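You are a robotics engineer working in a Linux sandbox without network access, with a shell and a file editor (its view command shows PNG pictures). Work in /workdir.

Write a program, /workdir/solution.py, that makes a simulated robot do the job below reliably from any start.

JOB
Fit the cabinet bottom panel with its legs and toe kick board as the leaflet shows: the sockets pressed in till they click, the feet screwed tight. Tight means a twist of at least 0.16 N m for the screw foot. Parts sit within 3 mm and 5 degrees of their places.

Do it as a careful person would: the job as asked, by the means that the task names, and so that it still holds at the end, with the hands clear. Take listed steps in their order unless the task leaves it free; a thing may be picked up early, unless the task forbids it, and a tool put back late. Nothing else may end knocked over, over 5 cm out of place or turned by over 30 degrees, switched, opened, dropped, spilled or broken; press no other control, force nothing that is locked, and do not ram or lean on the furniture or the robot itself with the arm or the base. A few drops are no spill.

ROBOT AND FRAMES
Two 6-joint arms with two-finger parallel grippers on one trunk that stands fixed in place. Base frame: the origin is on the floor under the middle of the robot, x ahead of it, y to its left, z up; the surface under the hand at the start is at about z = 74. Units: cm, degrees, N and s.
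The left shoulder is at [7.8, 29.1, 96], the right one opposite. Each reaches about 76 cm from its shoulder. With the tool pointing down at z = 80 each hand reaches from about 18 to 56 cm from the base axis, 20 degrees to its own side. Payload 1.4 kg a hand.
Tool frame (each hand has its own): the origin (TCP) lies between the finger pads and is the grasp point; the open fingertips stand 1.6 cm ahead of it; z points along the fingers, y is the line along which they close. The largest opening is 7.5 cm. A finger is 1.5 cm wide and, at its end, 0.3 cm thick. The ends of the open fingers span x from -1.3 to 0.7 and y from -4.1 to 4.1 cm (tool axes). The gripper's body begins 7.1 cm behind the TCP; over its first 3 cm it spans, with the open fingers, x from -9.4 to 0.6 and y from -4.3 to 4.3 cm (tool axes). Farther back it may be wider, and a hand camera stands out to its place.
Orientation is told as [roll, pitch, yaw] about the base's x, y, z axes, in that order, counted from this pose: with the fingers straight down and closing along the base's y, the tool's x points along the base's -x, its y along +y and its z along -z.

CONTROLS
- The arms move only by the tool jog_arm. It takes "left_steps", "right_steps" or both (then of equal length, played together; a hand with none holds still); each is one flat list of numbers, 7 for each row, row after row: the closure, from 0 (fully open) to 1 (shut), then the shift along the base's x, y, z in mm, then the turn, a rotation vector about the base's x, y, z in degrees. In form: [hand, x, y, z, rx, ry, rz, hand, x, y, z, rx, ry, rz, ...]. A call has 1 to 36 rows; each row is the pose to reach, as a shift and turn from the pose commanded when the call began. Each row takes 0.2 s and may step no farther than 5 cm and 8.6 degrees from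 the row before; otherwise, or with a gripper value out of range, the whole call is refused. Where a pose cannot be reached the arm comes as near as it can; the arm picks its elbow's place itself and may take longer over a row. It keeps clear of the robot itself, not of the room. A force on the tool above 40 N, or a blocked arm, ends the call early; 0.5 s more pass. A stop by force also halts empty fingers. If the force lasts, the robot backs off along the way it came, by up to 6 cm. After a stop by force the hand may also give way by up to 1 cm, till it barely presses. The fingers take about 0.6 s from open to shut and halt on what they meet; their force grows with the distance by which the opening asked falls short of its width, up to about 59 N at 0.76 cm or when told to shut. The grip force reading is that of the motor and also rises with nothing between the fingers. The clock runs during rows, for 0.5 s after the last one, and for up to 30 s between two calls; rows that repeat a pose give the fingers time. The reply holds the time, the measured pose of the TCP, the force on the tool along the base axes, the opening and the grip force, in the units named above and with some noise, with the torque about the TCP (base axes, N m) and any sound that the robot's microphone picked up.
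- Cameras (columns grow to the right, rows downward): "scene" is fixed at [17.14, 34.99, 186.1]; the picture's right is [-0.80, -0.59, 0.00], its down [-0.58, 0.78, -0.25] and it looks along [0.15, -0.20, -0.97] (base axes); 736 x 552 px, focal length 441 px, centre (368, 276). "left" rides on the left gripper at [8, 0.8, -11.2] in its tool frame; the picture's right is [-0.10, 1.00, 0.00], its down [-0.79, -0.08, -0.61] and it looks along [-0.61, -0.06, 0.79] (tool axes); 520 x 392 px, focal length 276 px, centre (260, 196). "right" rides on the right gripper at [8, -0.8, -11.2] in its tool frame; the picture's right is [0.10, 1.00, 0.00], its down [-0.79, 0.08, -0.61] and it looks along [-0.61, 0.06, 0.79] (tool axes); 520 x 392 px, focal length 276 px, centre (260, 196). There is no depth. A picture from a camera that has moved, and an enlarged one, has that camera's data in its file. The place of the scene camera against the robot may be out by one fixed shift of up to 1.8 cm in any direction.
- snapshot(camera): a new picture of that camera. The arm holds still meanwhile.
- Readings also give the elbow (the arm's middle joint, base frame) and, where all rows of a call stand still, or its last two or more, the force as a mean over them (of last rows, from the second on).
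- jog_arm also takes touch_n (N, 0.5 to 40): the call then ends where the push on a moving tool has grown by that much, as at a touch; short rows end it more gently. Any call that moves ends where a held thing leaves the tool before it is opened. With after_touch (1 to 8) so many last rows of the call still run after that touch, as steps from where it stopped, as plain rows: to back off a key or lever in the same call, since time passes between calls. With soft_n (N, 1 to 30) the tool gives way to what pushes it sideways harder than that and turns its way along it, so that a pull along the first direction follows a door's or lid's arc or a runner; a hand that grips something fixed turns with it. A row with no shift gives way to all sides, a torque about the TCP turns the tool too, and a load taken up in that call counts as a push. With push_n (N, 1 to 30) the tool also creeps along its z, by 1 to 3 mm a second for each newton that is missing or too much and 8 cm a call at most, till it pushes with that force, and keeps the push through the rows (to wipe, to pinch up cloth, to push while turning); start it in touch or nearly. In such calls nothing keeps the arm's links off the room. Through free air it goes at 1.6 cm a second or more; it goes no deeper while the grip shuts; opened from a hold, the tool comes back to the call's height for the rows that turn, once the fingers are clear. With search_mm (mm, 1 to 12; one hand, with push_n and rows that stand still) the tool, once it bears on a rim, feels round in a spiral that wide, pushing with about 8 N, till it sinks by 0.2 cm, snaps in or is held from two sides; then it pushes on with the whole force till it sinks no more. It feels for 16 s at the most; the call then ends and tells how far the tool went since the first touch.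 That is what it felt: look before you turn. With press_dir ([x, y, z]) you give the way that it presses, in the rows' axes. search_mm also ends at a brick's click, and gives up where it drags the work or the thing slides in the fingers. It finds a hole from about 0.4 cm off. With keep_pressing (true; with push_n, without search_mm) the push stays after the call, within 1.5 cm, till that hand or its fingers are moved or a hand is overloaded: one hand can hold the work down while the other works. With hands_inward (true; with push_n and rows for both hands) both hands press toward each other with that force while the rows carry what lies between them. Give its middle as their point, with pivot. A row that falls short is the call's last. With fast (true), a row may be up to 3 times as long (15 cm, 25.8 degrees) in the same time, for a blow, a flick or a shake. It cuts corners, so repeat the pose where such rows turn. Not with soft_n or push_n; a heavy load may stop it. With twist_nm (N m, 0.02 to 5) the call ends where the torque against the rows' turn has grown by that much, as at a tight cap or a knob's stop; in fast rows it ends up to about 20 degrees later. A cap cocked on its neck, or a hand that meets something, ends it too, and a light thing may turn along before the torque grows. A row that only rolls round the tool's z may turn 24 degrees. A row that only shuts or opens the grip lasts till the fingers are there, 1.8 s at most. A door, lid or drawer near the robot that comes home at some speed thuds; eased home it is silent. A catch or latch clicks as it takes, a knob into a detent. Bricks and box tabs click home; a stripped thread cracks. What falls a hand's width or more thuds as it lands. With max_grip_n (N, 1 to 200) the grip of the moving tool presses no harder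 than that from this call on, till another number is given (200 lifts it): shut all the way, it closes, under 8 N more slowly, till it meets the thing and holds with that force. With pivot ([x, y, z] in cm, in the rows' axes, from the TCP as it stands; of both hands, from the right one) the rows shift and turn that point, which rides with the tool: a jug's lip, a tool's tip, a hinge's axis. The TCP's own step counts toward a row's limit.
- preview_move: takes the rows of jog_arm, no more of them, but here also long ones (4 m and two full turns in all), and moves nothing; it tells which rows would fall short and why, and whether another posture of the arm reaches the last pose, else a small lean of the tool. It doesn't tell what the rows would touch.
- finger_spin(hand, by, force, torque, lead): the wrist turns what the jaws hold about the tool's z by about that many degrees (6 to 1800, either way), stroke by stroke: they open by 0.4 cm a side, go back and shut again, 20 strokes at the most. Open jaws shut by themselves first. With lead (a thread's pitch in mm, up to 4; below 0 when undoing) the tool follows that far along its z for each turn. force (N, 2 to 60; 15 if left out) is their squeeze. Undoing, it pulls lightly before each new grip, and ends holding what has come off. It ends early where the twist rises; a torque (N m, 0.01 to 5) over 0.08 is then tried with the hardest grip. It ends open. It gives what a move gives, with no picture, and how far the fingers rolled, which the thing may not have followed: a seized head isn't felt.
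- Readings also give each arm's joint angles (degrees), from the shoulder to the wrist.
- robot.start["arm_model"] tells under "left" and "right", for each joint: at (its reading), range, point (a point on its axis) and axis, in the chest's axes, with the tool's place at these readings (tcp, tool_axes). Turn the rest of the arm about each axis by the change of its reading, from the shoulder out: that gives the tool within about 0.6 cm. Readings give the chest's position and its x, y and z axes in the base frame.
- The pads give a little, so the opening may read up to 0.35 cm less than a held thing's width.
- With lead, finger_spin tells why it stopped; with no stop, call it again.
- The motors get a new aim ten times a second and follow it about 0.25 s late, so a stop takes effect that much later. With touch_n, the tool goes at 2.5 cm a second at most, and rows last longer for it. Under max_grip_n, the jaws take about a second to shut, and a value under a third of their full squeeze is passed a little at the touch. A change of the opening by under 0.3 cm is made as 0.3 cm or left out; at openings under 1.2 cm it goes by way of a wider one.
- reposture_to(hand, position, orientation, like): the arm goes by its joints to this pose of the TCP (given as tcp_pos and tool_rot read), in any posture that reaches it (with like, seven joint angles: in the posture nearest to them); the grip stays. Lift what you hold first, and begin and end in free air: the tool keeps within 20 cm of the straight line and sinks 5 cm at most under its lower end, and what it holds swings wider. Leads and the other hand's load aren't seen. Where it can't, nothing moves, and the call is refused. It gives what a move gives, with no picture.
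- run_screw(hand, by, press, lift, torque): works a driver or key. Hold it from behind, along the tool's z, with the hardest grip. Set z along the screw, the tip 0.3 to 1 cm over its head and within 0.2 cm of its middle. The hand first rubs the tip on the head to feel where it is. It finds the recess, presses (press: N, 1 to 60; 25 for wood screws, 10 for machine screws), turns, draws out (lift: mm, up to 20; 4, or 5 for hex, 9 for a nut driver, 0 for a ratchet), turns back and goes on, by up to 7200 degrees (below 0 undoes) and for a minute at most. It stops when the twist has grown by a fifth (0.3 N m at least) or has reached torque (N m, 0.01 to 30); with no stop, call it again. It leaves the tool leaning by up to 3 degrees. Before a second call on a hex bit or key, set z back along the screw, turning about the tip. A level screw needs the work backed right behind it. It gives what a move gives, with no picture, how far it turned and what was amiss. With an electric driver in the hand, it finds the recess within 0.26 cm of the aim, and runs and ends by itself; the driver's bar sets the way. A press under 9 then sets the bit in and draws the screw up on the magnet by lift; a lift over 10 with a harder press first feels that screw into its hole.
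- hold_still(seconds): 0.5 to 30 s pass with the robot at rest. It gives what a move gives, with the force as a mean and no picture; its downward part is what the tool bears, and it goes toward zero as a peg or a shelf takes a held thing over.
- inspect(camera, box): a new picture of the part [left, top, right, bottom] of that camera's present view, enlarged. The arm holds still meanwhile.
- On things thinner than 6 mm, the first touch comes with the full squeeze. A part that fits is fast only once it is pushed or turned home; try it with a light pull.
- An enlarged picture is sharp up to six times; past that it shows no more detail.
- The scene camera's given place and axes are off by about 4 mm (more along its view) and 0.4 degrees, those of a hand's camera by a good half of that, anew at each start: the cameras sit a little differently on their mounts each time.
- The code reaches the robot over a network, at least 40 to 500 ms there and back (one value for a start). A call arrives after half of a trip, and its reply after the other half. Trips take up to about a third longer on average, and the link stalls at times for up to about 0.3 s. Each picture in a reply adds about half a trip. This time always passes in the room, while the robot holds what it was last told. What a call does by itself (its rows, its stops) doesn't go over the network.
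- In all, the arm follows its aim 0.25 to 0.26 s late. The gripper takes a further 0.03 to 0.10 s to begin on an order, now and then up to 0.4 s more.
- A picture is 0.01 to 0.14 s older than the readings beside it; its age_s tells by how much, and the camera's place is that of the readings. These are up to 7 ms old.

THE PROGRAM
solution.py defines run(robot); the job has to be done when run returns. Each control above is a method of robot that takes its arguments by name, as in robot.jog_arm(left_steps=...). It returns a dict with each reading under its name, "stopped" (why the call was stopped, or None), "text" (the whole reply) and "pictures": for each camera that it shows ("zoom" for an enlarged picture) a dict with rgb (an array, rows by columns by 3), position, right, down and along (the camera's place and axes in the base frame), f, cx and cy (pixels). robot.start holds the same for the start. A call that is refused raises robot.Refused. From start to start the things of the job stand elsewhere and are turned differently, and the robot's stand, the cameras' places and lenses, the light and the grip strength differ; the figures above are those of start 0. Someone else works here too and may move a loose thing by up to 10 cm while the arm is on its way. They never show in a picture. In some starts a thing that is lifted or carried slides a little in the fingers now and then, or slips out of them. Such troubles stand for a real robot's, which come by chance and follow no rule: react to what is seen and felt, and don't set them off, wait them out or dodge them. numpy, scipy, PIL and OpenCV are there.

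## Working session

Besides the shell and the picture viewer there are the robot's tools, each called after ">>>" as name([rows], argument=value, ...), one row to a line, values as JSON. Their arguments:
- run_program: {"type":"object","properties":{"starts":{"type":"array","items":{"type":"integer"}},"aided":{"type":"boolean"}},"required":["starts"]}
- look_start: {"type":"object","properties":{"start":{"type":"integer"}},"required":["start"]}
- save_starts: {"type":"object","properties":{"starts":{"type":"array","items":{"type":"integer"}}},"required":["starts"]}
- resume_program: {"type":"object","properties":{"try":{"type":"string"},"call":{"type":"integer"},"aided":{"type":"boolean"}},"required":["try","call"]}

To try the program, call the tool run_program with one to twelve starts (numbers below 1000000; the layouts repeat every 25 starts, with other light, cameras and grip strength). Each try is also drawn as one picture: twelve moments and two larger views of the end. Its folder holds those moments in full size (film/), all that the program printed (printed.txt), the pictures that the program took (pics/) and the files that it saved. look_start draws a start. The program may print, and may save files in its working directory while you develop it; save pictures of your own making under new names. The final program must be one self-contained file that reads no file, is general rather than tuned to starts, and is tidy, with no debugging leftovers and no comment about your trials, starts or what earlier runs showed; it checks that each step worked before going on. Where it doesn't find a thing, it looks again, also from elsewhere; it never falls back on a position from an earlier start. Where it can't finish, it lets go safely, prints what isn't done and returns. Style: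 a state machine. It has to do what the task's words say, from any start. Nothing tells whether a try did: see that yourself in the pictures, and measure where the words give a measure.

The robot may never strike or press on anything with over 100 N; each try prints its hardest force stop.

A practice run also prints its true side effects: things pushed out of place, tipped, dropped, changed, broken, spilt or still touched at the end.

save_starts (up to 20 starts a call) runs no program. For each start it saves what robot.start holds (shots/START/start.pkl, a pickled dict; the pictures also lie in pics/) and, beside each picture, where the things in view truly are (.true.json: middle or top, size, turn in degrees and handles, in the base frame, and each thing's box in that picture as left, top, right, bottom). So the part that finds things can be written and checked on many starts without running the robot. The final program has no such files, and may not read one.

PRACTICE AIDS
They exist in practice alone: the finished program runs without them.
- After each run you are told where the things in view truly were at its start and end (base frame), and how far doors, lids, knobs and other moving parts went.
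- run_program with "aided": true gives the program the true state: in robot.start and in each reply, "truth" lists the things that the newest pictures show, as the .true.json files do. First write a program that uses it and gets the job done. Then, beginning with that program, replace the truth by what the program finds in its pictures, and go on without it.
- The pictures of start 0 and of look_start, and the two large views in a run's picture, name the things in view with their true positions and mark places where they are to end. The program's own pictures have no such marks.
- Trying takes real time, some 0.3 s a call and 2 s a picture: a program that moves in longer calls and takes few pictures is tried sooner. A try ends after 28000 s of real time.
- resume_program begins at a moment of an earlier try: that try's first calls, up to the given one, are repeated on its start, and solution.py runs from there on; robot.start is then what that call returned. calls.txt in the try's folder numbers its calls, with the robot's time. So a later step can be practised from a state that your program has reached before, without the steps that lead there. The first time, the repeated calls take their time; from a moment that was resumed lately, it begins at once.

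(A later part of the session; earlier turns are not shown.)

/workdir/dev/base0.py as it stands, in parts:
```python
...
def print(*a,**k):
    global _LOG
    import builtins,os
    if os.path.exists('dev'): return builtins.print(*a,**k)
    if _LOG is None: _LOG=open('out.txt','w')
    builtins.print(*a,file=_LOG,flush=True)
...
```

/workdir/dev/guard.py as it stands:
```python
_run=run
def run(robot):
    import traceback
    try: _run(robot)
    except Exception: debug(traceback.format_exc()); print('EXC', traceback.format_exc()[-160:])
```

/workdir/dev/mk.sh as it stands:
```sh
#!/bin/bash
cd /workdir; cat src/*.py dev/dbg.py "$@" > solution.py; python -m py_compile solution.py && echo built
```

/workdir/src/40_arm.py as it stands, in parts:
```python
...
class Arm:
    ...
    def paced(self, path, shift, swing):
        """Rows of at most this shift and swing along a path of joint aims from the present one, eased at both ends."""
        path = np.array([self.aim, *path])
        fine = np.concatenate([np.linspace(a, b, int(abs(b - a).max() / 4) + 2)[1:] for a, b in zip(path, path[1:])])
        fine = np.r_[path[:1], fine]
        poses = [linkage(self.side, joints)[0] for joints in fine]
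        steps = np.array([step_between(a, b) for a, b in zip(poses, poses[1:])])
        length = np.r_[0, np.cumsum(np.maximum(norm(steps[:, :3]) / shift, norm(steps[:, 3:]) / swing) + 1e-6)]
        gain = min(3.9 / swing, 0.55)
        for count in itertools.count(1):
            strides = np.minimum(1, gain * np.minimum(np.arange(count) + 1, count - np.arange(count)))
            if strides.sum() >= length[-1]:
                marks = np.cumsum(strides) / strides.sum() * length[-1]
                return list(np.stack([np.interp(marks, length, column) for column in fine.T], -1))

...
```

View /workdir/tmp/a.jpg

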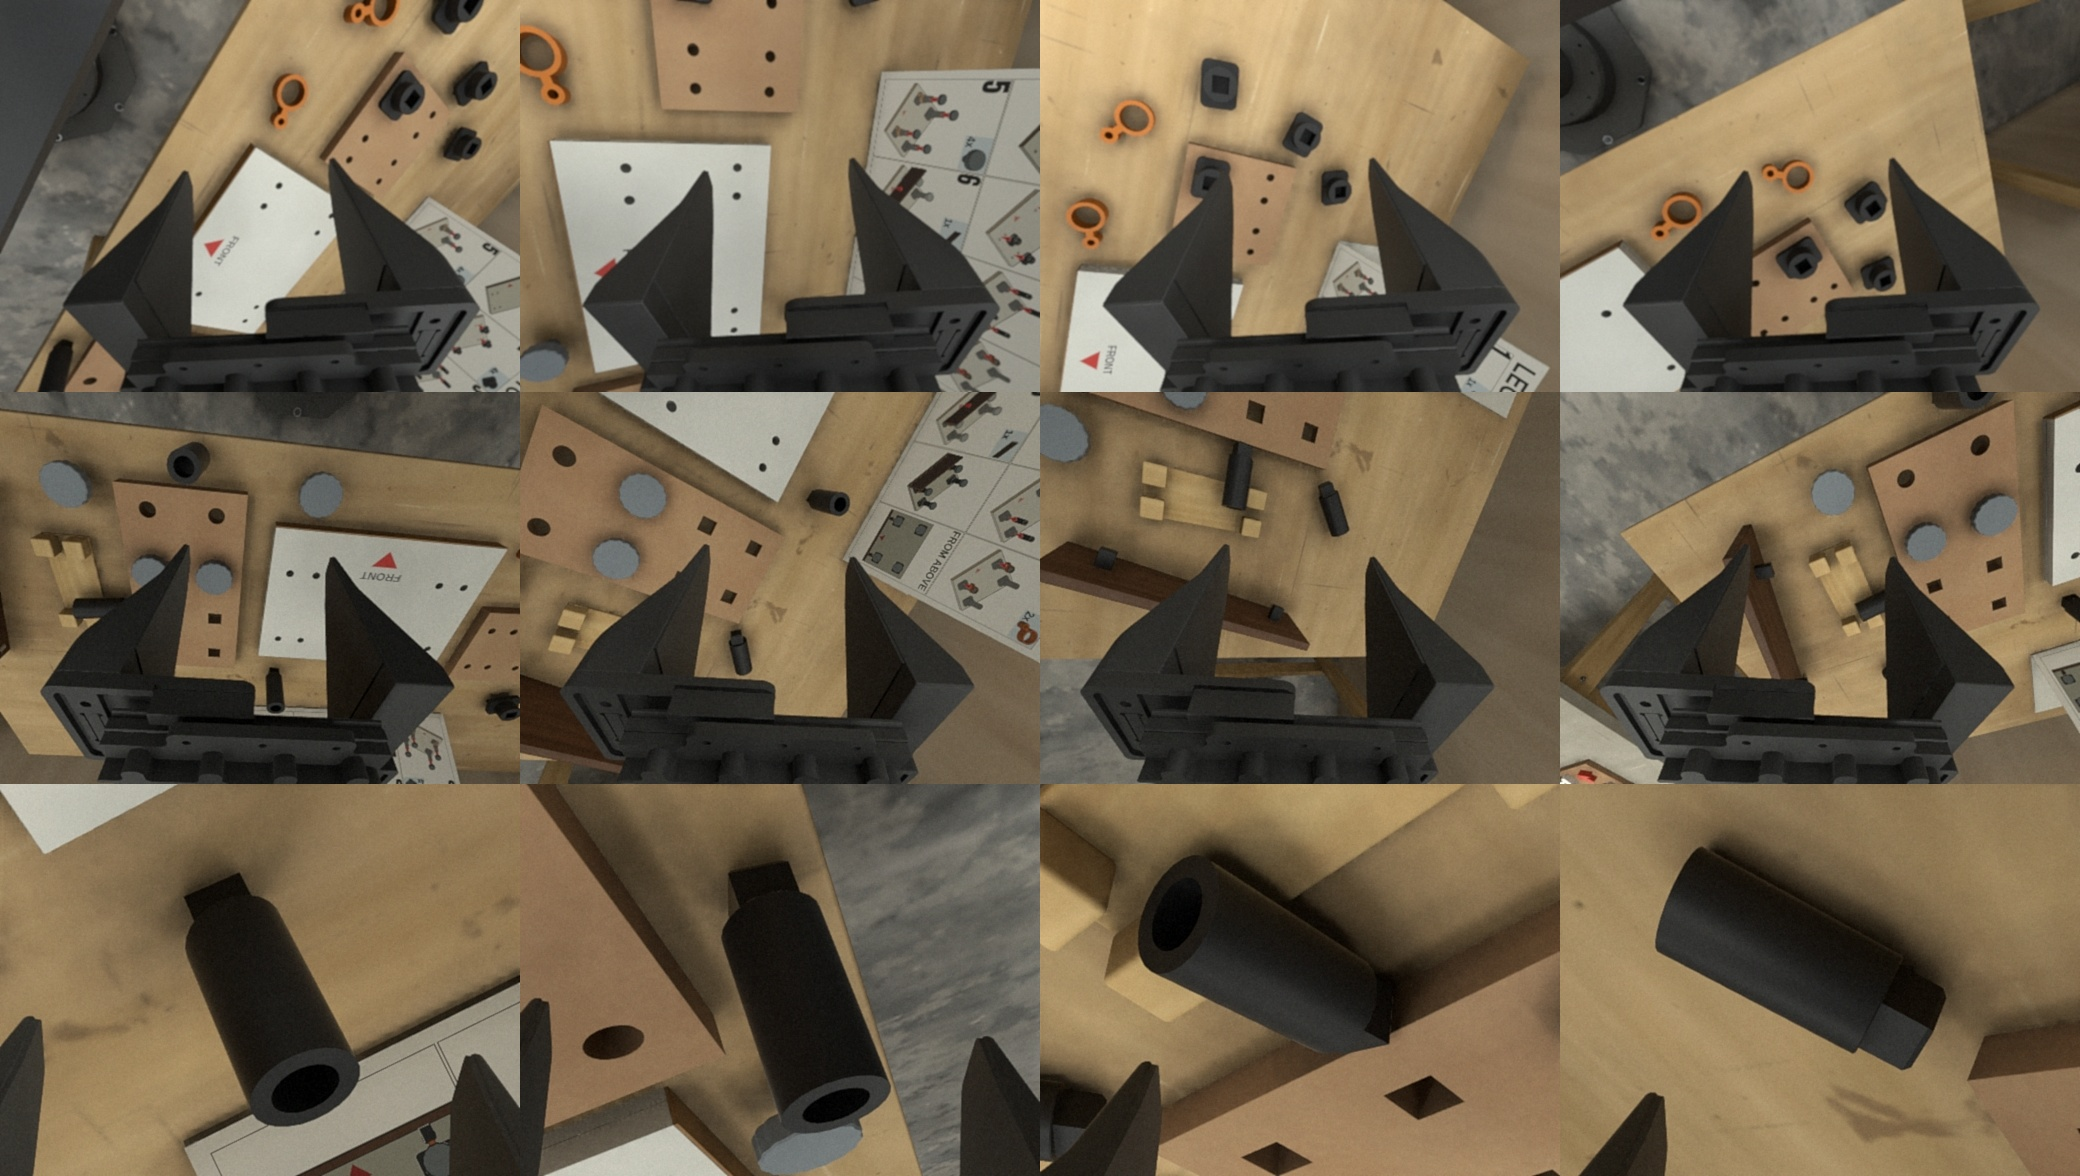

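```bash
cd /workdir && python - <<'E'
s=open('src/40_arm.py').read()
s=s.replace('''        gain = min(3.9 / swing, 0.55)
        for count in itertools.count(1):
            strides = np.minimum(1, gain * np.minimum(np.arange(count) + 1, count - np.arange(count)))
''','''        for count in itertools.count(1):
            row = np.arange(count)
            strides = np.minimum(1, np.minimum(1.8 * (row + 1), 0.3 * (count - row) ** 2) / shift)
''')
open('src/40_arm.py','w').write(s)
E
sh dev/mk.sh dev/x5.py dev/guard.py
```

```text
built
```

>>> run_program(starts=[37,38,39,42,44,50,52,55,56,57], aided=true)

```text
start 37: the program ran to its end; ended at 78 s after 60 calls; force stops 0; side effects: none; picture: runs/020_start37/film.png
truly, at the start (base frame, cm): plinth leg middle [37.7, -30.7, 77.8], turned 177.0 degrees; plinth leg middle [61.1, 9.4, 77.8], turned -14.0 degrees; plinth leg middle [62.6, 3.9, 77.8], turned 18.0 degrees; plinth leg middle [44.5, -15.8, 75.5], turned 106.0 degrees; kick clip middle [37.2, 59.7, 74.8], turned -173.0 degrees; kick clip middle [61.6, 29.7, 74.8], turned 116.0 degrees; toe kick board middle [45.0, -20.5, 79.4], turned 0.0 degrees; leg socket middle [47.0, 51.3, 76.6], turned -90.0 degrees; screw foot middle [28.8, 0.4, 75.6], turned 20.0 degrees; leg socket middle [66.0, 58.3, 75.8], turned 131.0 degrees; screw foot middle [33.3, -10.2, 75.8], turned -90.0 degrees; leg socket middle [38.8, 42.8, 75.8], turned 6.0 degrees; screw foot middle [41.1, -2.2, 75.8], turned -90.0 degrees; leg socket middle [55.0, 42.7, 76.6], turned -90.0 degrees; screw foot middle [64.2, -11.6, 75.6], turned -62.0 degrees; leg holder middle [45.0, -6.2, 74.9], turned -90.0 degrees
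truly, at the end (base frame, cm): plinth leg middle [37.7, -30.7, 77.8], turned 177.0 degrees; plinth leg middle [61.1, 9.4, 77.8], turned -14.0 degrees; plinth leg middle [62.6, 3.9, 77.8], turned 18.0 degrees; plinth leg middle [44.5, -15.8, 75.5], turned 106.0 degrees; kick clip middle [37.2, 59.7, 74.8], turned -173.0 degrees; kick clip middle [61.6, 29.7, 74.8], turned 116.0 degrees; toe kick board middle [45.0, -20.5, 79.4], turned 0.0 degrees; leg socket middle [47.0, 51.3, 76.6], turned -90.0 degrees; screw foot middle [28.8, 0.4, 75.6], turned 20.0 degrees; leg socket middle [66.0, 58.3, 75.8], turned 131.0 degrees; screw foot middle [33.3, -10.2, 75.8], turned -90.0 degrees; leg socket middle [38.8, 42.8, 75.8], turned 6.0 degrees; screw foot middle [41.1, -2.2, 75.8], turned -90.0 degrees; leg socket middle [55.0, 42.7, 76.6], turned -90.0 degrees; screw foot middle [64.2, -11.6, 75.6], turned -62.0 degrees; leg holder middle [45.0, -6.2, 74.9], turned -90.0 degrees

start 38: the program ran to its end; ended at 38 s after 26 calls; force stops 0; side effects: none; picture: runs/020_start38/film.png
truly, at the start (base frame, cm): plinth leg middle [27.6, 14.2, 77.8], turned 150.0 degrees; plinth leg middle [64.1, 4.9, 77.8], turned 55.0 degrees; plinth leg middle [63.1, 26.9, 77.8], turned -152.0 degrees; plinth leg middle [62.5, 11.3, 77.8], turned -123.0 degrees; kick clip middle [35.4, 61.0, 74.8], turned 92.0 degrees; kick clip middle [37.0, 50.4, 74.8], turned 105.0 degrees; toe kick board middle [48.3, -16.6, 79.4], turned 17.0 degrees; leg socket middle [68.2, 56.0, 75.8], turned 56.0 degrees; screw foot middle [33.3, 2.8, 75.8], turned -90.0 degrees; leg socket middle [62.5, 41.2, 75.8], turned -97.0 degrees; screw foot middle [28.3, -8.4,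 75.6], turned 130.0 degrees; leg socket middle [55.0, 56.3, 76.6], turned -90.0 degrees; screw foot middle [48.9, -5.1, 75.8], turned 159.0 degrees; leg socket middle [25.8, 62.0, 75.8], turned 124.0 degrees; screw foot middle [41.1, -5.2, 75.8], turned -90.0 degrees; socket holder middle [51.0, 52.0, 74.9], turned -90.0 degrees
truly, at the end (base frame, cm): plinth leg middle [27.6, 14.2, 77.8], turned 150.0 degrees; plinth leg middle [64.1, 4.9, 77.8], turned 55.0 degrees; plinth leg middle [63.1, 26.9, 77.8], turned -152.0 degrees; plinth leg middle [62.5, 11.3, 77.8], turned -123.0 degrees; kick clip middle [35.4, 61.0, 74.8], turned 92.0 degrees; kick clip middle [37.0, 50.4, 74.8], turned 105.0 degrees; toe kick board middle [48.3, -16.6, 79.4], turned 17.0 degrees; leg socket middle [68.2, 56.0, 75.8], turned 56.0 degrees; screw foot middle [33.3, 2.8, 75.8], turned -90.0 degrees; leg socket middle [62.5, 41.2, 75.8], turned -97.0 degrees; screw foot middle [28.3, -8.4, 75.6], turned 130.0 degrees; leg socket middle [55.0, 56.3, 76.6], turned -90.0 degrees; screw foot middle [48.9, -5.1, 75.8], turned 159.0 degrees; leg socket middle [25.8, 62.0, 75.8], turned 124.0 degrees; screw foot middle [41.1, -5.2, 75.8], turned -90.0 degrees
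EXC     ~~~^^^^^^^^^^^^^^^^^^^^^^^^^^^^^^^^^^^^^^^^^^^^^^^^^^^^^^^^^^^^^^^^^^^^^^^^^^^^^^^^^^^^^^^^^^^^^^^^^^^^^^^^^^^
ValueError: max() iterable argument is empty

start 39: the program ran to its end; ended at 84 s after 59 calls; force stops 0; side effects: none; picture: runs/020_start39/film.png
truly, at the start (base frame, cm): plinth leg middle [24.3, 21.6, 77.8], turned 101.0 degrees; plinth leg middle [59.0, -12.3, 77.8], turned 135.0 degrees; plinth leg middle [57.4, 12.5, 77.8], turned 74.0 degrees; plinth leg middle [54.0, -15.6, 75.5], turned -101.0 degrees; kick clip middle [29.9, 55.0, 74.8], turned -22.0 degrees; kick clip middle [39.7, 63.0, 74.8], turned 163.0 degrees; toe kick board middle [48.9, -21.8, 79.4], turned 1.0 degrees; leg socket middle [57.6, 33.9, 75.8], turned -16.0 degrees; screw foot middle [21.8, -0.5, 75.6], turned 44.0 degrees; leg socket middle [29.0, 41.0, 75.8], turned -41.0 degrees; screw foot middle [28.3, -10.2, 75.8], turned -90.0 degrees; leg socket middle [67.8, 47.8, 75.8], turned 10.0 degrees; screw foot middle [36.1, -2.2, 75.8], turned -90.0 degrees; leg socket middle [50.0, 42.7, 76.6], turned -90.0 degrees; screw foot middle [36.1, -10.2, 75.8], turned -90.0 degrees; socket holder middle [46.0, 47.0, 74.9], turned -90.0 degrees
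truly, at the end (base frame, cm): plinth leg middle [24.3, 21.6, 77.8], turned 101.0 degrees; plinth leg middle [59.0, -12.3, 77.8], turned 135.0 degrees; plinth leg middle [57.4, 12.5, 77.8], turned 74.0 degrees; plinth leg middle [54.0, -15.6, 75.5], turned -101.0 degrees; kick clip middle [29.9, 55.0, 74.8], turned -22.0 degrees; kick clip middle [39.7, 63.0, 74.8], turned 163.0 degrees; toe kick board middle [48.9, -21.8, 79.4], turned 1.0 degrees; leg socket middle [57.6, 33.9, 75.8], turned -16.0 degrees; screw foot middle [21.8, -0.5, 75.6], turned 44.0 degrees; leg socket middle [29.0, 41.0, 75.8], turned -41.0 degrees; screw foot middle [28.3, -10.2, 75.8], turned -90.0 degrees; leg socket middle [67.8, 47.8, 75.8], turned 10.0 degrees; screw foot middle [36.1, -2.2, 75.8], turned -90.0 degrees; leg socket middle [50.0, 42.7, 76.6], turned -90.0 degrees; screw foot middle [36.1, -10.2, 75.8], turned -90.0 degrees; board holder middle [48.9, -22.8, 75.2], turned -179.0 degrees

start 42: the program ran to its end; ended at 84 s after 60 calls; force stops 0; side effects: none; picture: runs/020_start42/film.png
truly, at the start (base frame, cm): plinth leg middle [56.9, 13.2, 77.8], turned 76.0 degrees; plinth leg middle [21.0, -24.3, 77.8], turned 119.0 degrees; plinth leg middle [51.0, -12.2, 78.0], turned -90.0 degrees; plinth leg middle [61.9, -10.8, 77.8], turned -95.0 degrees; kick clip middle [30.7, 38.1, 74.8], turned -91.0 degrees; kick clip middle [31.6, 31.0, 74.8], turned 55.0 degrees; toe kick board middle [42.6, -31.1, 79.4], turned -9.0 degrees; leg socket middle [33.2, 53.8, 75.8], turned -179.0 degrees; screw foot middle [23.6, 6.5, 75.6], turned 112.0 degrees; leg socket middle [22.8, 38.5, 75.8], turned -88.0 degrees; screw foot middle [23.0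, -9.9, 75.6], turned -93.0 degrees; leg socket middle [59.9, 27.0, 75.8], turned -59.0 degrees; screw foot middle [55.5, -22.0, 75.7], turned 77.0 degrees; leg socket middle [50.3, 54.2, 75.8], turned -177.0 degrees; screw foot middle [36.1, -20.2, 75.8], turned -90.0 degrees; leg holder middle [40.0, -16.2, 74.9], turned -90.0 degrees
truly, at the end (base frame, cm): plinth leg middle [56.9, 13.2, 77.8], turned 76.0 degrees; plinth leg middle [21.0, -24.3, 77.8], turned 119.0 degrees; plinth leg middle [51.0, -12.2, 78.0], turned -90.0 degrees; plinth leg middle [61.9, -10.8, 77.8], turned -95.0 degrees; kick clip middle [30.7, 38.1, 74.8], turned -91.0 degrees; kick clip middle [31.6, 31.0, 74.8], turned 55.0 degrees; toe kick board middle [42.6, -31.1, 79.4], turned -9.0 degrees; leg socket middle [33.2, 53.8, 75.8], turned -179.0 degrees; screw foot middle [23.6, 6.5, 75.6], turned 112.0 degrees; leg socket middle [22.8, 38.5, 75.8], turned -88.0 degrees; screw foot middle [23.0, -9.9, 75.6], turned -93.0 degrees; leg socket middle [59.9, 27.0, 75.8], turned -59.0 degrees; screw foot middle [55.5, -22.0, 75.7], turned 77.0 degrees; leg socket middle [50.3, 54.2, 75.8], turned -177.0 degrees; screw foot middle [36.1, -20.2, 75.8], turned -90.0 degrees; board holder middle [42.4, -32.1, 75.2], turned 171.0 degrees

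start 44: the program ran to its end; ended at 41 s after 26 calls; force stops 0; side effects: none; picture: runs/020_start44/film.png
truly, at the start (base frame, cm): plinth leg middle [61.3, 22.3, 77.8], turned 115.0 degrees; plinth leg middle [22.2, 13.1, 77.8], turned -134.0 degrees; plinth leg middle [58.7, 32.9, 77.8], turned 94.0 degrees; plinth leg middle [62.4, 14.9, 77.8], turned 175.0 degrees; kick clip middle [27.8, 64.4, 74.8], turned -10.0 degrees; kick clip middle [33.0, 51.7, 74.8], turned -45.0 degrees; toe kick board middle [38.0, -23.8, 78.8], turned -179.0 degrees; leg socket middle [39.2, 70.6, 75.8], turned -66.0 degrees; screw foot middle [67.3, 4.3, 75.6], turned 160.0 degrees; leg socket middle [42.2, 50.9, 76.6], turned -90.0 degrees; screw foot middle [23.4, -3.4, 75.6], turned -78.0 degrees; leg socket middle [60.2, 59.8, 75.8], turned 93.0 degrees; screw foot middle [52.5, -14.3, 75.6], turned -112.0 degrees; leg socket middle [55.2, 72.6, 75.8], turned 142.0 degrees; screw foot middle [36.1, -0.2, 75.8], turned -90.0 degrees; leg holder middle [40.0, 3.8, 74.9], turned -90.0 degrees
truly, at the end (base frame, cm): plinth leg middle [61.3, 22.3, 77.8], turned 115.0 degrees; plinth leg middle [22.2, 13.1, 77.8], turned -134.0 degrees; plinth leg middle [58.7, 32.9, 77.8], turned 94.0 degrees; plinth leg middle [62.4, 14.9, 77.8], turned 175.0 degrees; kick clip middle [27.8, 64.4, 74.8], turned -10.0 degrees; kick clip middle [33.0, 51.7, 74.8], turned -45.0 degrees; toe kick board middle [38.0, -23.8, 78.8], turned -179.0 degrees; leg socket middle [39.2, 70.6, 75.8], turned -66.0 degrees; screw foot middle [67.3, 4.3, 75.6], turned 160.0 degrees; leg socket middle [42.2, 50.9, 76.6], turned -90.0 degrees; screw foot middle [23.4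, -3.4, 75.6], turned -78.0 degrees; leg socket middle [60.2, 59.8, 75.8], turned 93.0 degrees; screw foot middle [52.5, -14.3, 75.6], turned -112.0 degrees; leg socket middle [55.2, 72.6, 75.8], turned 142.0 degrees; screw foot middle [36.1, -0.2, 75.8], turned -90.0 degrees; socket holder middle [46.2, 55.2, 74.9], turned -90.0 degrees
EXC     ~~~^^^^^^^^^^^^^^^^^^^^^^^^^^^^^^^^^^^^^^^^^^^^^^^^^^^^^^^^^^^^^^^^^^^^^^^^^^^^^^^^^^^^^^^^^^^^^^^^^^^^^^^^^^^
ValueError: max() iterable argument is empty

start 50: the program ran to its end; ended at 81 s after 60 calls; force stops 0; side effects: none; picture: runs/020_start50/film.png
truly, at the start (base frame, cm): plinth leg middle [61.2, -25.3, 75.5], turned -103.0 degrees; plinth leg middle [44.9, -41.0, 77.8], turned -90.0 degrees; plinth leg middle [49.2, -25.9, 77.8], turned 164.0 degrees; plinth leg middle [58.3, -17.6, 77.8], turned -141.0 degrees; kick clip middle [25.0, 14.7, 74.8], turned 0.0 degrees; kick clip middle [29.9, 39.4, 74.8], turned 22.0 degrees; toe kick board middle [41.9, -31.5, 79.4], turned 2.0 degrees; leg socket middle [61.0, 40.8, 75.8], turned 59.0 degrees; screw foot middle [22.8, -8.8, 75.6], turned 156.0 degrees; leg socket middle [39.6, 54.9, 75.8], turned -149.0 degrees; screw foot middle [23.4, -17.0, 75.6], turned 172.0 degrees; leg socket middle [60.1, 50.1, 75.8], turned -74.0 degrees; screw foot middle [57.4, 13.9, 75.6], turned 21.0 degrees; leg socket middle [50.0, 32.7, 76.6], turned -90.0 degrees; screw foot middle [36.1, -20.2, 75.8], turned -90.0 degrees; cabinet bottom panel middle [39.9, 10.0, 74.9], turned -90.0 degrees
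truly, at the end (base frame, cm): plinth leg middle [61.2, -25.3, 75.5], turned -103.0 degrees; plinth leg middle [44.9, -41.0, 77.8], turned -90.0 degrees; plinth leg middle [49.2, -25.9, 77.8], turned 164.0 degrees; plinth leg middle [58.3, -17.6, 77.8], turned -141.0 degrees; kick clip middle [25.0, 14.7, 74.8], turned 0.0 degrees; kick clip middle [29.9, 39.4, 74.8], turned 22.0 degrees; toe kick board middle [41.9, -31.5, 79.4], turned 2.0 degrees; leg socket middle [61.0, 40.8, 75.8], turned 59.0 degrees; screw foot middle [22.8, -8.8, 75.6], turned 156.0 degrees; leg socket middle [39.6, 54.9, 75.8], turned -149.0 degrees; screw foot middle [23.4, -17.0, 75.6], turned 172.0 degrees; leg socket middle [60.1, 50.1, 75.8], turned -74.0 degrees; screw foot middle [57.4, 13.9, 75.6], turned 21.0 degrees; leg socket middle [50.0, 32.7, 76.6], turned -90.0 degrees; screw foot middle [36.1, -20.2, 75.8], turned -90.0 degrees; leg holder middle [40.0, -16.2, 74.9], turned -90.0 degrees

start 52: the program ran to its end; ended at 54 s after 37 calls; force stops 0; side effects: none; picture: runs/020_start52/film.png
truly, at the start (base frame, cm): plinth leg middle [66.1, 8.5, 77.8], turned -127.0 degrees; plinth leg middle [67.1, -2.1, 77.8], turned -43.0 degrees; plinth leg middle [68.2, -18.0, 77.8], turned 53.0 degrees; plinth leg middle [70.0, -25.9, 75.5], turned -95.0 degrees; kick clip middle [40.4, 53.8, 74.8], turned -107.0 degrees; kick clip middle [38.0, 40.4, 74.8], turned 179.0 degrees; toe kick board middle [55.5, -30.6, 79.4], turned 2.0 degrees; leg socket middle [52.3, 39.3, 76.6], turned -86.0 degrees; screw foot middle [33.1, -4.7, 75.6], turned -110.0 degrees; leg socket middle [52.8, 30.7, 76.6], turned -86.0 degrees; screw foot middle [37.0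, -21.0, 75.8], turned -94.0 degrees; leg socket middle [36.7, 31.2, 75.8], turned 84.0 degrees; screw foot middle [33.4, -13.3, 75.7], turned -114.0 degrees; leg socket middle [59.3, 50.1, 75.8], turned -12.0 degrees; screw foot middle [44.8, -21.5, 75.8], turned -94.0 degrees; cabinet bottom panel middle [49.9, 10.0, 74.9], turned -90.0 degrees
truly, at the end (base frame, cm): plinth leg middle [66.1, 8.5, 77.8], turned -127.0 degrees; plinth leg middle [67.1, -2.1, 77.8], turned -43.0 degrees; plinth leg middle [68.2, -18.0, 77.8], turned 53.0 degrees; plinth leg middle [70.0, -25.9, 75.5], turned -95.0 degrees; kick clip middle [40.4, 53.8, 74.8], turned -107.0 degrees; kick clip middle [38.0, 40.4, 74.8], turned 179.0 degrees; toe kick board middle [55.5, -30.6, 79.4], turned 2.0 degrees; leg socket middle [52.3, 39.3, 76.6], turned -86.0 degrees; screw foot middle [33.1, -4.7, 75.6], turned -110.0 degrees; leg socket middle [52.8, 30.7, 76.6], turned -86.0 degrees; screw foot middle [37.0, -21.0, 75.8], turned -94.0 degrees; leg socket middle [36.7, 31.2, 75.8], turned 84.0 degrees; screw foot middle [33.4, -13.3, 75.7], turned -114.0 degrees; leg socket middle [59.3, 50.1, 75.8], turned -12.0 degrees; screw foot middle [44.8, -21.5, 75.8], turned -94.0 degrees; cabinet bottom panel middle [49.9, 10.0, 74.9], turned -90.0 degrees
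EXC ^^^^^^^^^^^^^^^^
  File "solution.py", line 873, in travel
    raise Setback(f'the {arm.name} arm is held back')
<run_path>.Setback: the right arm is held back

start 55: the program ran to its end; ended at 76 s after 60 calls; force stops 0; side effects: none; picture: runs/020_start55/film.png
truly, at the start (base frame, cm): plinth leg middle [52.8, -46.0, 77.8], turned 118.0 degrees; plinth leg middle [66.1, -24.5, 77.8], turned 84.0 degrees; plinth leg middle [34.5, -23.5, 77.8], turned -106.0 degrees; plinth leg middle [69.1, -6.7, 77.8], turned 157.0 degrees; kick clip middle [67.7, 19.6, 74.8], turned 139.0 degrees; kick clip middle [34.8, 12.7, 74.8], turned -23.0 degrees; toe kick board middle [58.0, -53.4, 79.4], turned 8.0 degrees; leg socket middle [50.6, 21.2, 76.6], turned -92.0 degrees; screw foot middle [32.5, -29.4, 75.6], turned -4.0 degrees; leg socket middle [50.2, 12.6, 76.6], turned -92.0 degrees; screw foot middle [38.3, -40.2, 75.8], turned -90.0 degrees; leg socket middle [38.9, 24.4, 75.8], turned 95.0 degrees; screw foot middle [34.1, -16.9, 75.6], turned -83.0 degrees; leg socket middle [68.2, 0.5, 75.8], turned 1.0 degrees; screw foot middle [71.2, -38.0, 75.6], turned 88.0 degrees; leg holder middle [50.0, -36.2, 74.9], turned -90.0 degrees
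truly, at the end (base frame, cm): plinth leg middle [52.8, -46.0, 77.8], turned 118.0 degrees; plinth leg middle [66.1, -24.5, 77.8], turned 84.0 degrees; plinth leg middle [34.5, -23.5, 77.8], turned -106.0 degrees; plinth leg middle [69.1, -6.7, 77.8], turned 157.0 degrees; kick clip middle [67.7, 19.6, 74.8], turned 139.0 degrees; kick clip middle [34.8, 12.7, 74.8], turned -23.0 degrees; toe kick board middle [58.0, -53.4, 79.4], turned 8.0 degrees; leg socket middle [50.6, 21.2, 76.6], turned -92.0 degrees; leg socket middle [50.2, 12.6, 76.6], turned -92.0 degrees; screw foot middle [38.3, -40.2, 75.8], turned -90.0 degrees; leg socket middle [38.9, 24.4, 75.8], turned 95.0 degrees; screw foot middle [34.1, -16.9, 75.6], turned -83.0 degrees; leg socket middle [68.2, 0.5, 75.8], turned 1.0 degrees; screw foot middle [71.2, -38.0, 75.6], turned 88.0 degrees; cabinet bottom panel middle [49.9, -10.0, 74.9], turned -90.0 degrees; leg holder middle [50.0, -36.2, 74.9], turned -90.0 degrees

start 56: the program ran to its end; ended at 84 s after 58 calls; force stops 0; side effects: none; picture: runs/020_start56/film.png
truly, at the start (base frame, cm): plinth leg middle [66.0, 11.6, 77.8], turned -117.0 degrees; plinth leg middle [53.9, -15.2, 78.0], turned -90.0 degrees; plinth leg middle [68.7, 1.8, 77.8], turned -23.0 degrees; plinth leg middle [70.0, -11.1, 77.8], turned -80.0 degrees; kick clip middle [51.4, 56.6, 74.8], turned 87.0 degrees; kick clip middle [33.6, 25.1, 74.8], turned -143.0 degrees; toe kick board middle [53.5, -39.7, 78.8], turned -169.0 degrees; leg socket middle [75.5, 41.2, 75.8], turned -117.0 degrees; screw foot middle [38.3, -7.2, 75.8], turned -90.0 degrees; leg socket middle [51.6, 37.5, 76.6], turned -92.0 degrees; screw foot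 middle [32.6, -17.1, 75.6], turned -27.0 degrees; leg socket middle [36.0, 34.7, 75.8], turned -101.0 degrees; screw foot middle [46.1, -7.2, 75.8], turned -90.0 degrees; leg socket middle [42.2, 45.5, 75.8], turned 156.0 degrees; screw foot middle [64.5, -26.8, 75.6], turned -73.0 degrees; cabinet bottom panel middle [49.9, 15.0, 74.9], turned -90.0 degrees
truly, at the end (base frame, cm): plinth leg middle [66.0, 11.6, 77.8], turned -117.0 degrees; plinth leg middle [53.9, -15.2, 78.0], turned -90.0 degrees; plinth leg middle [68.7, 1.8, 77.8], turned -23.0 degrees; plinth leg middle [70.0, -11.1, 77.8], turned -80.0 degrees; kick clip middle [51.4, 56.6, 74.8], turned 87.0 degrees; kick clip middle [33.6, 25.1, 74.8], turned -143.0 degrees; toe kick board middle [53.5, -39.7, 78.8], turned -169.0 degrees; leg socket middle [75.5, 41.2, 75.8], turned -117.0 degrees; screw foot middle [38.3, -7.2, 75.8], turned -90.0 degrees; leg socket middle [51.6, 37.5, 76.6], turned -92.0 degrees; screw foot middle [32.6, -17.1, 75.6], turned -27.0 degrees; leg socket middle [36.0, 34.7, 75.8], turned -101.0 degrees; screw foot middle [46.1, -7.2, 75.8], turned -90.0 degrees; leg socket middle [42.2, 45.5, 75.8], turned 156.0 degrees; screw foot middle [64.5, -26.8, 75.6], turned -73.0 degrees; leg holder middle [50.0, -11.2, 74.9], turned -90.0 degrees

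start 57: the program ran to its end; ended at 91 s after 60 calls; force stops 0; side effects: none; picture: runs/020_start57/film.png
truly, at the start (base frame, cm): plinth leg middle [39.6, -25.3, 75.5], turned 93.0 degrees; plinth leg middle [57.2, 8.3, 77.8], turned -27.0 degrees; plinth leg middle [59.4, -25.0, 75.5], turned 45.0 degrees; plinth leg middle [58.1, -4.7, 77.8], turned -142.0 degrees; kick clip middle [22.4, 41.8, 74.8], turned -1.0 degrees; kick clip middle [29.6, 33.8, 74.8], turned -170.0 degrees; toe kick board middle [38.9, -31.8, 79.4], turned 0.0 degrees; leg socket middle [43.0, 55.4, 75.8], turned 126.0 degrees; screw foot middle [24.3, -12.9, 75.7], turned -62.0 degrees; leg socket middle [64.0, 44.4, 75.8], turned -112.0 degrees; screw foot middle [41.9, -42.4, 75.6], turned -111.0 degrees; leg socket middle [58.4, 35.8, 75.8], turned -50.0 degrees; screw foot middle [36.1, -12.2, 75.8], turned -90.0 degrees; leg socket middle [23.7, 19.7, 75.8], turned -135.0 degrees; screw foot middle [36.1, -20.2, 75.8], turned -90.0 degrees; leg holder middle [40.0, -16.2, 74.9], turned -90.0 degrees
truly, at the end (base frame, cm): plinth leg middle [39.6, -25.3, 75.5], turned 93.0 degrees; plinth leg middle [57.2, 8.3, 77.8], turned -27.0 degrees; plinth leg middle [59.4, -25.0, 75.5], turned 45.0 degrees; plinth leg middle [58.1, -4.7, 77.8], turned -142.0 degrees; kick clip middle [22.4, 41.8, 74.8], turned -1.0 degrees; kick clip middle [29.6, 33.8, 74.8], turned -170.0 degrees; toe kick board middle [38.9, -31.8, 79.4], turned 0.0 degrees; leg socket middle [43.0, 55.4, 75.8], turned 126.0 degrees; screw foot middle [24.3, -12.9, 75.7], turned -62.0 degrees; leg socket middle [64.0, 44.4, 75.8], turned -112.0 degrees; screw foot middle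 [41.9, -42.4, 75.6], turned -111.0 degrees; leg socket middle [58.4, 35.8, 75.8], turned -50.0 degrees; screw foot middle [36.1, -12.2, 75.8], turned -90.0 degrees; leg socket middle [23.7, 19.7, 75.8], turned -135.0 degrees; screw foot middle [36.1, -20.2, 75.8], turned -90.0 degrees; leg holder middle [40.0, -16.2, 74.9], turned -90.0 degrees
```

```bash
cd /workdir; tail -22 runs/020_start52/out.txt | cut -c1-220; grep -h "resync\|reply" runs/020_*/out.txt | cut -c1-250; grep -h "tenon" runs/020_*/out.txt | cut -c1-120 | head -40; tail -8 runs/020_start52/calls.txt | cut -c1-250
```

```text
[21 31] sweep 12 17 133 22.868663364806586 [-9.42 31.44 64.12 67.86 69.67 68.64] [-0.15  0.11  0.07 -0.03 -0.14  0.05]
[23 34] sweep 12 41 121 22.868663364806586 [-31.23  37.77  54.06  68.79  71.85  76.94] [-0.03  0.03  0.35 -0.25  0.22  0.29]
[25 36] sweep -12 41 160 22.868663364807162 [-58.35  15.79  98.93  64.07  66.57  31.94] [-0.02 -0.   -0.35  0.18 -0.16 -0.27]
[29 44] resync right True [ 0.09  0.84 -1.33  0.62 -0.15 -0.06]
[31 45] cal right [ 31.27  49.96  46.98  64.82  71.37 -98.5 ] [-0.31 -1.64 -0.78 -1.31  0.49 -0.75] 0.78 0.74 [ 0.06  0.16  0.11  0.04 -0.06 -0.08]
[33 47] cal right [ 47.25  47.19  50.64  64.34 101.1  -74.68] [-0.12  0.28  0.46 -0.47 -0.27  0.39] 0.98 0.95 [ 0.04  0.21  0.19 -0.13 -0.09  0.03]
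[35 50] cal right [40.81 31.24 81.97 42.09 89.17 -3.53] [ 0.15 -0.09 -0.2  -0.34  0.69 -0.37] 0.86 0.74 [ 0.02  0.06 -0.06  0.02 -0.03 -0.01]
[36 53] resync right True [-0.14  0.79 -1.    0.7  -0.26  0.13]
[37 54] Traceback (most recent call last):
  File "solution.py", line 1085, in run
    try: _run(robot)
         ~~~~^^^^^^^
  File "solution.py", line 1059, in run
    calibrate(a,panel,obs,[])
    ~~~~~~~~~^^^^^^^^^^^^^^^^
  File "solution.py", line 987, in calibrate
    travel(arm, tool, obstacles)
    ~~~~~~^^^^^^^^^^^^^^^^^^^^^^
  File "solution.py", line 873, in travel
    raise Setback(f'the {arm.name} arm is held back')
<run_path>.Setback: the right arm is held back

[42 64] resync right True [-0.21  0.9  -1.02  0.16 -0.18  0.08]
[29 44] resync right True [ 0.09  0.84 -1.33  0.62 -0.15 -0.06]
[36 53] resync right True [-0.14  0.79 -1.    0.7  -0.26  0.13]
[49 69] tenon 300 38.7245702780251 71.64704612430953 False 24.999999999975746 [  6.65   9.06 119.47  46.67 103.81  82.2 
[52 72] tenon 106 62.40170036931394 71.64704612430953 False 29.99999999997089 [ 43.17  39.53  84.57  15.49 105.05  47.06
[55 75] tenon 134 62.40170036931413 71.64704612430953 False 24.99999999997575 [34.31 44.59 81.47 11.95 99.55 39.71]
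[58 78] tenon 220 128.9261038802916 138.84842398197569 False 24.999999999975756 [ 40.8   21.42 110.75  40.08 119.82  44.
[48 73] tenon 85 44.458364194389084 71.64704612430953 False 24.999999999975742 [59.82 50.47 60.99 54.25 69.62  1.37]
[51 77] tenon 195 51.525859044514874 71.64704612430953 False 24.99999999997575 [ 24.    35.91  92.27  23.1  100.08 -17.9
[54 80] tenon 112 60.95639876570834 71.64704612430953 False 24.999999999975746 [ 39.37  49.61  73.3   18.11  87.78 -26.8
[57 83] tenon 189 72.6829990088093 96.65115840676994 False 24.99999999997575 [ 25.91  47.2   67.47  54.5  106.32 -50.33]
[49 74] tenon 123 62.40170036931413 71.64704612430953 False 24.99999999997575 [41.09 48.83 75.17 15.98 94.48 37.09]
[52 78] tenon 31 44.45836419438871 44.45836419438871 False 29.999999999970893 [-11.63   5.3  122.09  73.01  73.96 -87.77
[55 81] tenon 307 58.69575762085264 71.64704612430953 False 29.999999999970903 [ -1.05  31.49  91.68  46.9   54.89 -68.9
[58 83] tenon 180 60.95639876570814 71.64704612430953 False 29.999999999970896 [  1.63  38.15  86.06  30.5   56.87 -70.7
[49 70] tenon 148 41.57842764261991 86.21883120884175 False 29.999999999970896 [ 12.69  29.61  94.54  28.19 104.88  62.4
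[52 74] tenon 301 53.30226476100464 71.64704612430953 False 24.999999999975742 [-24.7    5.5  136.13   8.33  78.47  16.8
[55 78] tenon 248 58.69575762085285 71.64704612430953 False 24.99999999997575 [ 19.38  15.47 124.13  16.13 114.59  41.97
[58 80] tenon 234 62.40170036931412 71.64704612430953 False 24.999999999975746 [ 22.06  27.62 112.14   5.72 110.06  52.4
[49 67] tenon 269 44.458364194389084 71.64704612430953 False 24.999999999975742 [-25.88  35.55  89.5   39.12  77.1   13.
[52 70] tenon 204 62.40170036931413 71.64704612430953 False 24.99999999997575 [-3.81 47.44 77.71 25.44 68.73 -8.28]
[55 73] tenon 272 53.302264761004665 71.64704612430953 False 24.99999999997575 [-12.19  10.76 127.56  42.63  60.1  -50.3
[58 76] tenon 95 68.68593784338762 71.64704612430953 False 29.9999999999709 [ 15.38  40.94  90.36   8.5   80.49 -14.97]
[47 73] tenon 58 60.95639876570814 71.64704612430953 False 29.9999999999709 [ 37.26  53.07  61.19  24.76  93.55 -21.43]
[50 77] tenon 333 53.30226476100465 71.64704612430953 False 24.999999999975746 [  3.78  33.95  93.6   31.35  63.66 -14.2
[53 80] tenon 76 60.95639876570814 71.64704612430953 False 29.9999999999709 [ 26.04  46.21  73.79  19.21  86.63 -30.05]
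[56 83] tenon 99 62.40170036931412 71.64704612430953 False 24.999999999975742 [  6.21  62.83  47.62  36.73  62.8  -11.15
[49 78] tenon 267 115.06273681493782 136.53818150660473 False 29.999999999970907 [ 10.4    3.66 114.95  54.54  91.91  41
[52 83] tenon 194 58.69575762085285 71.64704612430953 False 24.999999999975753 [39.06 44.65 77.65 19.2  94.05  8.33]
[55 87] tenon 242 127.24156845678858 160.51690960297785 False 24.99999999997575 [ 18.48  31.28  97.65  23.67 110.26   4.
[58 90] tenon 285 62.40170036931413 71.64704612430953 False 24.99999999997575 [ 22.21  30.68 107.88  -1.14  82.13  19.15
30 44.9 s reposture_to
31 45.1 s snapshot
32 47.2 s jog_arm
33 47.4 s snapshot
34 50.4 s jog_arm
35 50.6 s snapshot
36 53.0 s jog_arm
37 53.9 s reposture_to
```

```bash
cd /workdir && grep -h "sweep" runs/020_*/out.txt | sed 's/.*\] \[//' | tr -d '[]' | python -c "
import sys,numpy as np
a=np.array([[float(x) for x in l.split()] for l in sys.stdin]); print(len(a),a.mean(0).round(2),a.std(0).round(2),abs(a).max(0))"; for s in 52 39 55; do grep -A5 errors runs/020_start$s/out.txt | cut -c1-170 | head -14; done
```

```text
68 [-0.06 -0.06  0.    0.03 -0.03  0.02] [0.18 0.32 0.34 0.27 0.24 0.24] [0.53 0.68 0.91 0.64 0.45 0.66]
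[18 25] errors [-0.51 -1.32  1.15  2.77 -1.19  1.79  0.07  0.09  0.05  0.33  0.37  0.6   2.15  1.13 -0.33  0.12 -0.31 -0.08  0.02  0.    0.02 -0.01  0.03 -0.03] [ 0.2  -0
 [-0.74 -0.26  0.23  0.07 -0.16 -0.74]
 [-0.13 -0.36  0.66  0.03  0.12 -0.23]
 [ 0.82  3.32  0.05 -0.92 -0.16  1.5 ]
 [-0.46 -0.3  -0.3  -0.21  0.11  0.55]
 [ 0.22 -0.83 -0.62  0.07  1.3  -0.35]]
[17 24] errors [-0.19 -1.2   0.13 -0.96  0.06  1.31  0.07  0.12  0.07  0.82  0.66  0.6  -1.37  0.03 -0.18  0.34 -0.12  0.12 -0.03 -0.03  0.   -0.08  0.03  0.06] [-0.17 -0
 [ 1.    0.2  -0.49 -0.48  0.12 -0.42]
 [ 0.33  1.74  0.46 -0.53 -0.18 -0.11]
 [-0.58  1.68  0.48 -0.28  0.15  1.82]
 [-0.75 -0.37 -0.59  0.36 -0.35 -0.04]
 [ 1.   -0.75 -0.3   0.03  0.44 -0.16]]
--
[39 58] errors [-0.04 -1.12  0.25 -1.19 -0.27 -1.47  0.07  0.11  0.07  0.51  0.56  0.6  -0.46 -0.53 -0.54 -0.17 -0.68 -0.05  0.01  0.02  0.01  0.08  0.11 -0.08] [ 0.15  0
 [-0.88 -0.65  0.19  0.03  0.28  0.39]
 [ 1.5  -1.87 -0.19  0.52  0.7  -1.46]
 [-1.05  0.4  -0.35 -0.02 -0.05  0.26]
 [-0.31  0.01  0.15 -0.05  0.25 -0.31]
 [ 1.04  0.43  1.63 -0.31  0.87  0.24]]
[18 22] errors [-0.85 -1.47  0.67  1.24 -1.74 -2.09  0.07  0.1   0.08  0.46  0.4   0.6   1.55  0.44 -0.74  0.33 -0.58 -0.03  0.05 -0.01  0.01 -0.19  0.12  0.05] [-0.07  0
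 [-2.1  -0.29 -0.9   0.28 -0.24 -0.8 ]
 [ 0.97  1.99 -0.36 -1.01  0.43  1.18]
 [-1.91  0.01  0.13  0.48  0.7  -0.62]
 [ 0.24 -1.47  1.61  0.48  0.97  0.05]
 [ 2.45  2.1   0.6  -1.56  0.48  1.31]]
--
[40 54] errors [-0.99 -0.53 -1.21 -3.4  -1.78  3.86  0.07  0.06  0.07  0.58  0.82  0.6  -1.99 -0.06 -0.33 -0.22 -0.08 -0.23 -0.02 -0.01 -0.    0.01  0.26  0.08] [ 0.26  0
 [-1.05  0.83 -0.28  0.37 -0.38  0.52]
 [ 1.39 -0.51  0.96  0.54  0.1   0.32]
 [ 0.28 -2.63 -0.15  0.3   0.53 -0.96]
 [-1.46  1.94 -1.1  -1.32  0.57  0.52]
 [ 0.81 -0.5   0.06  0.29 -0.43 -1.81]]
```

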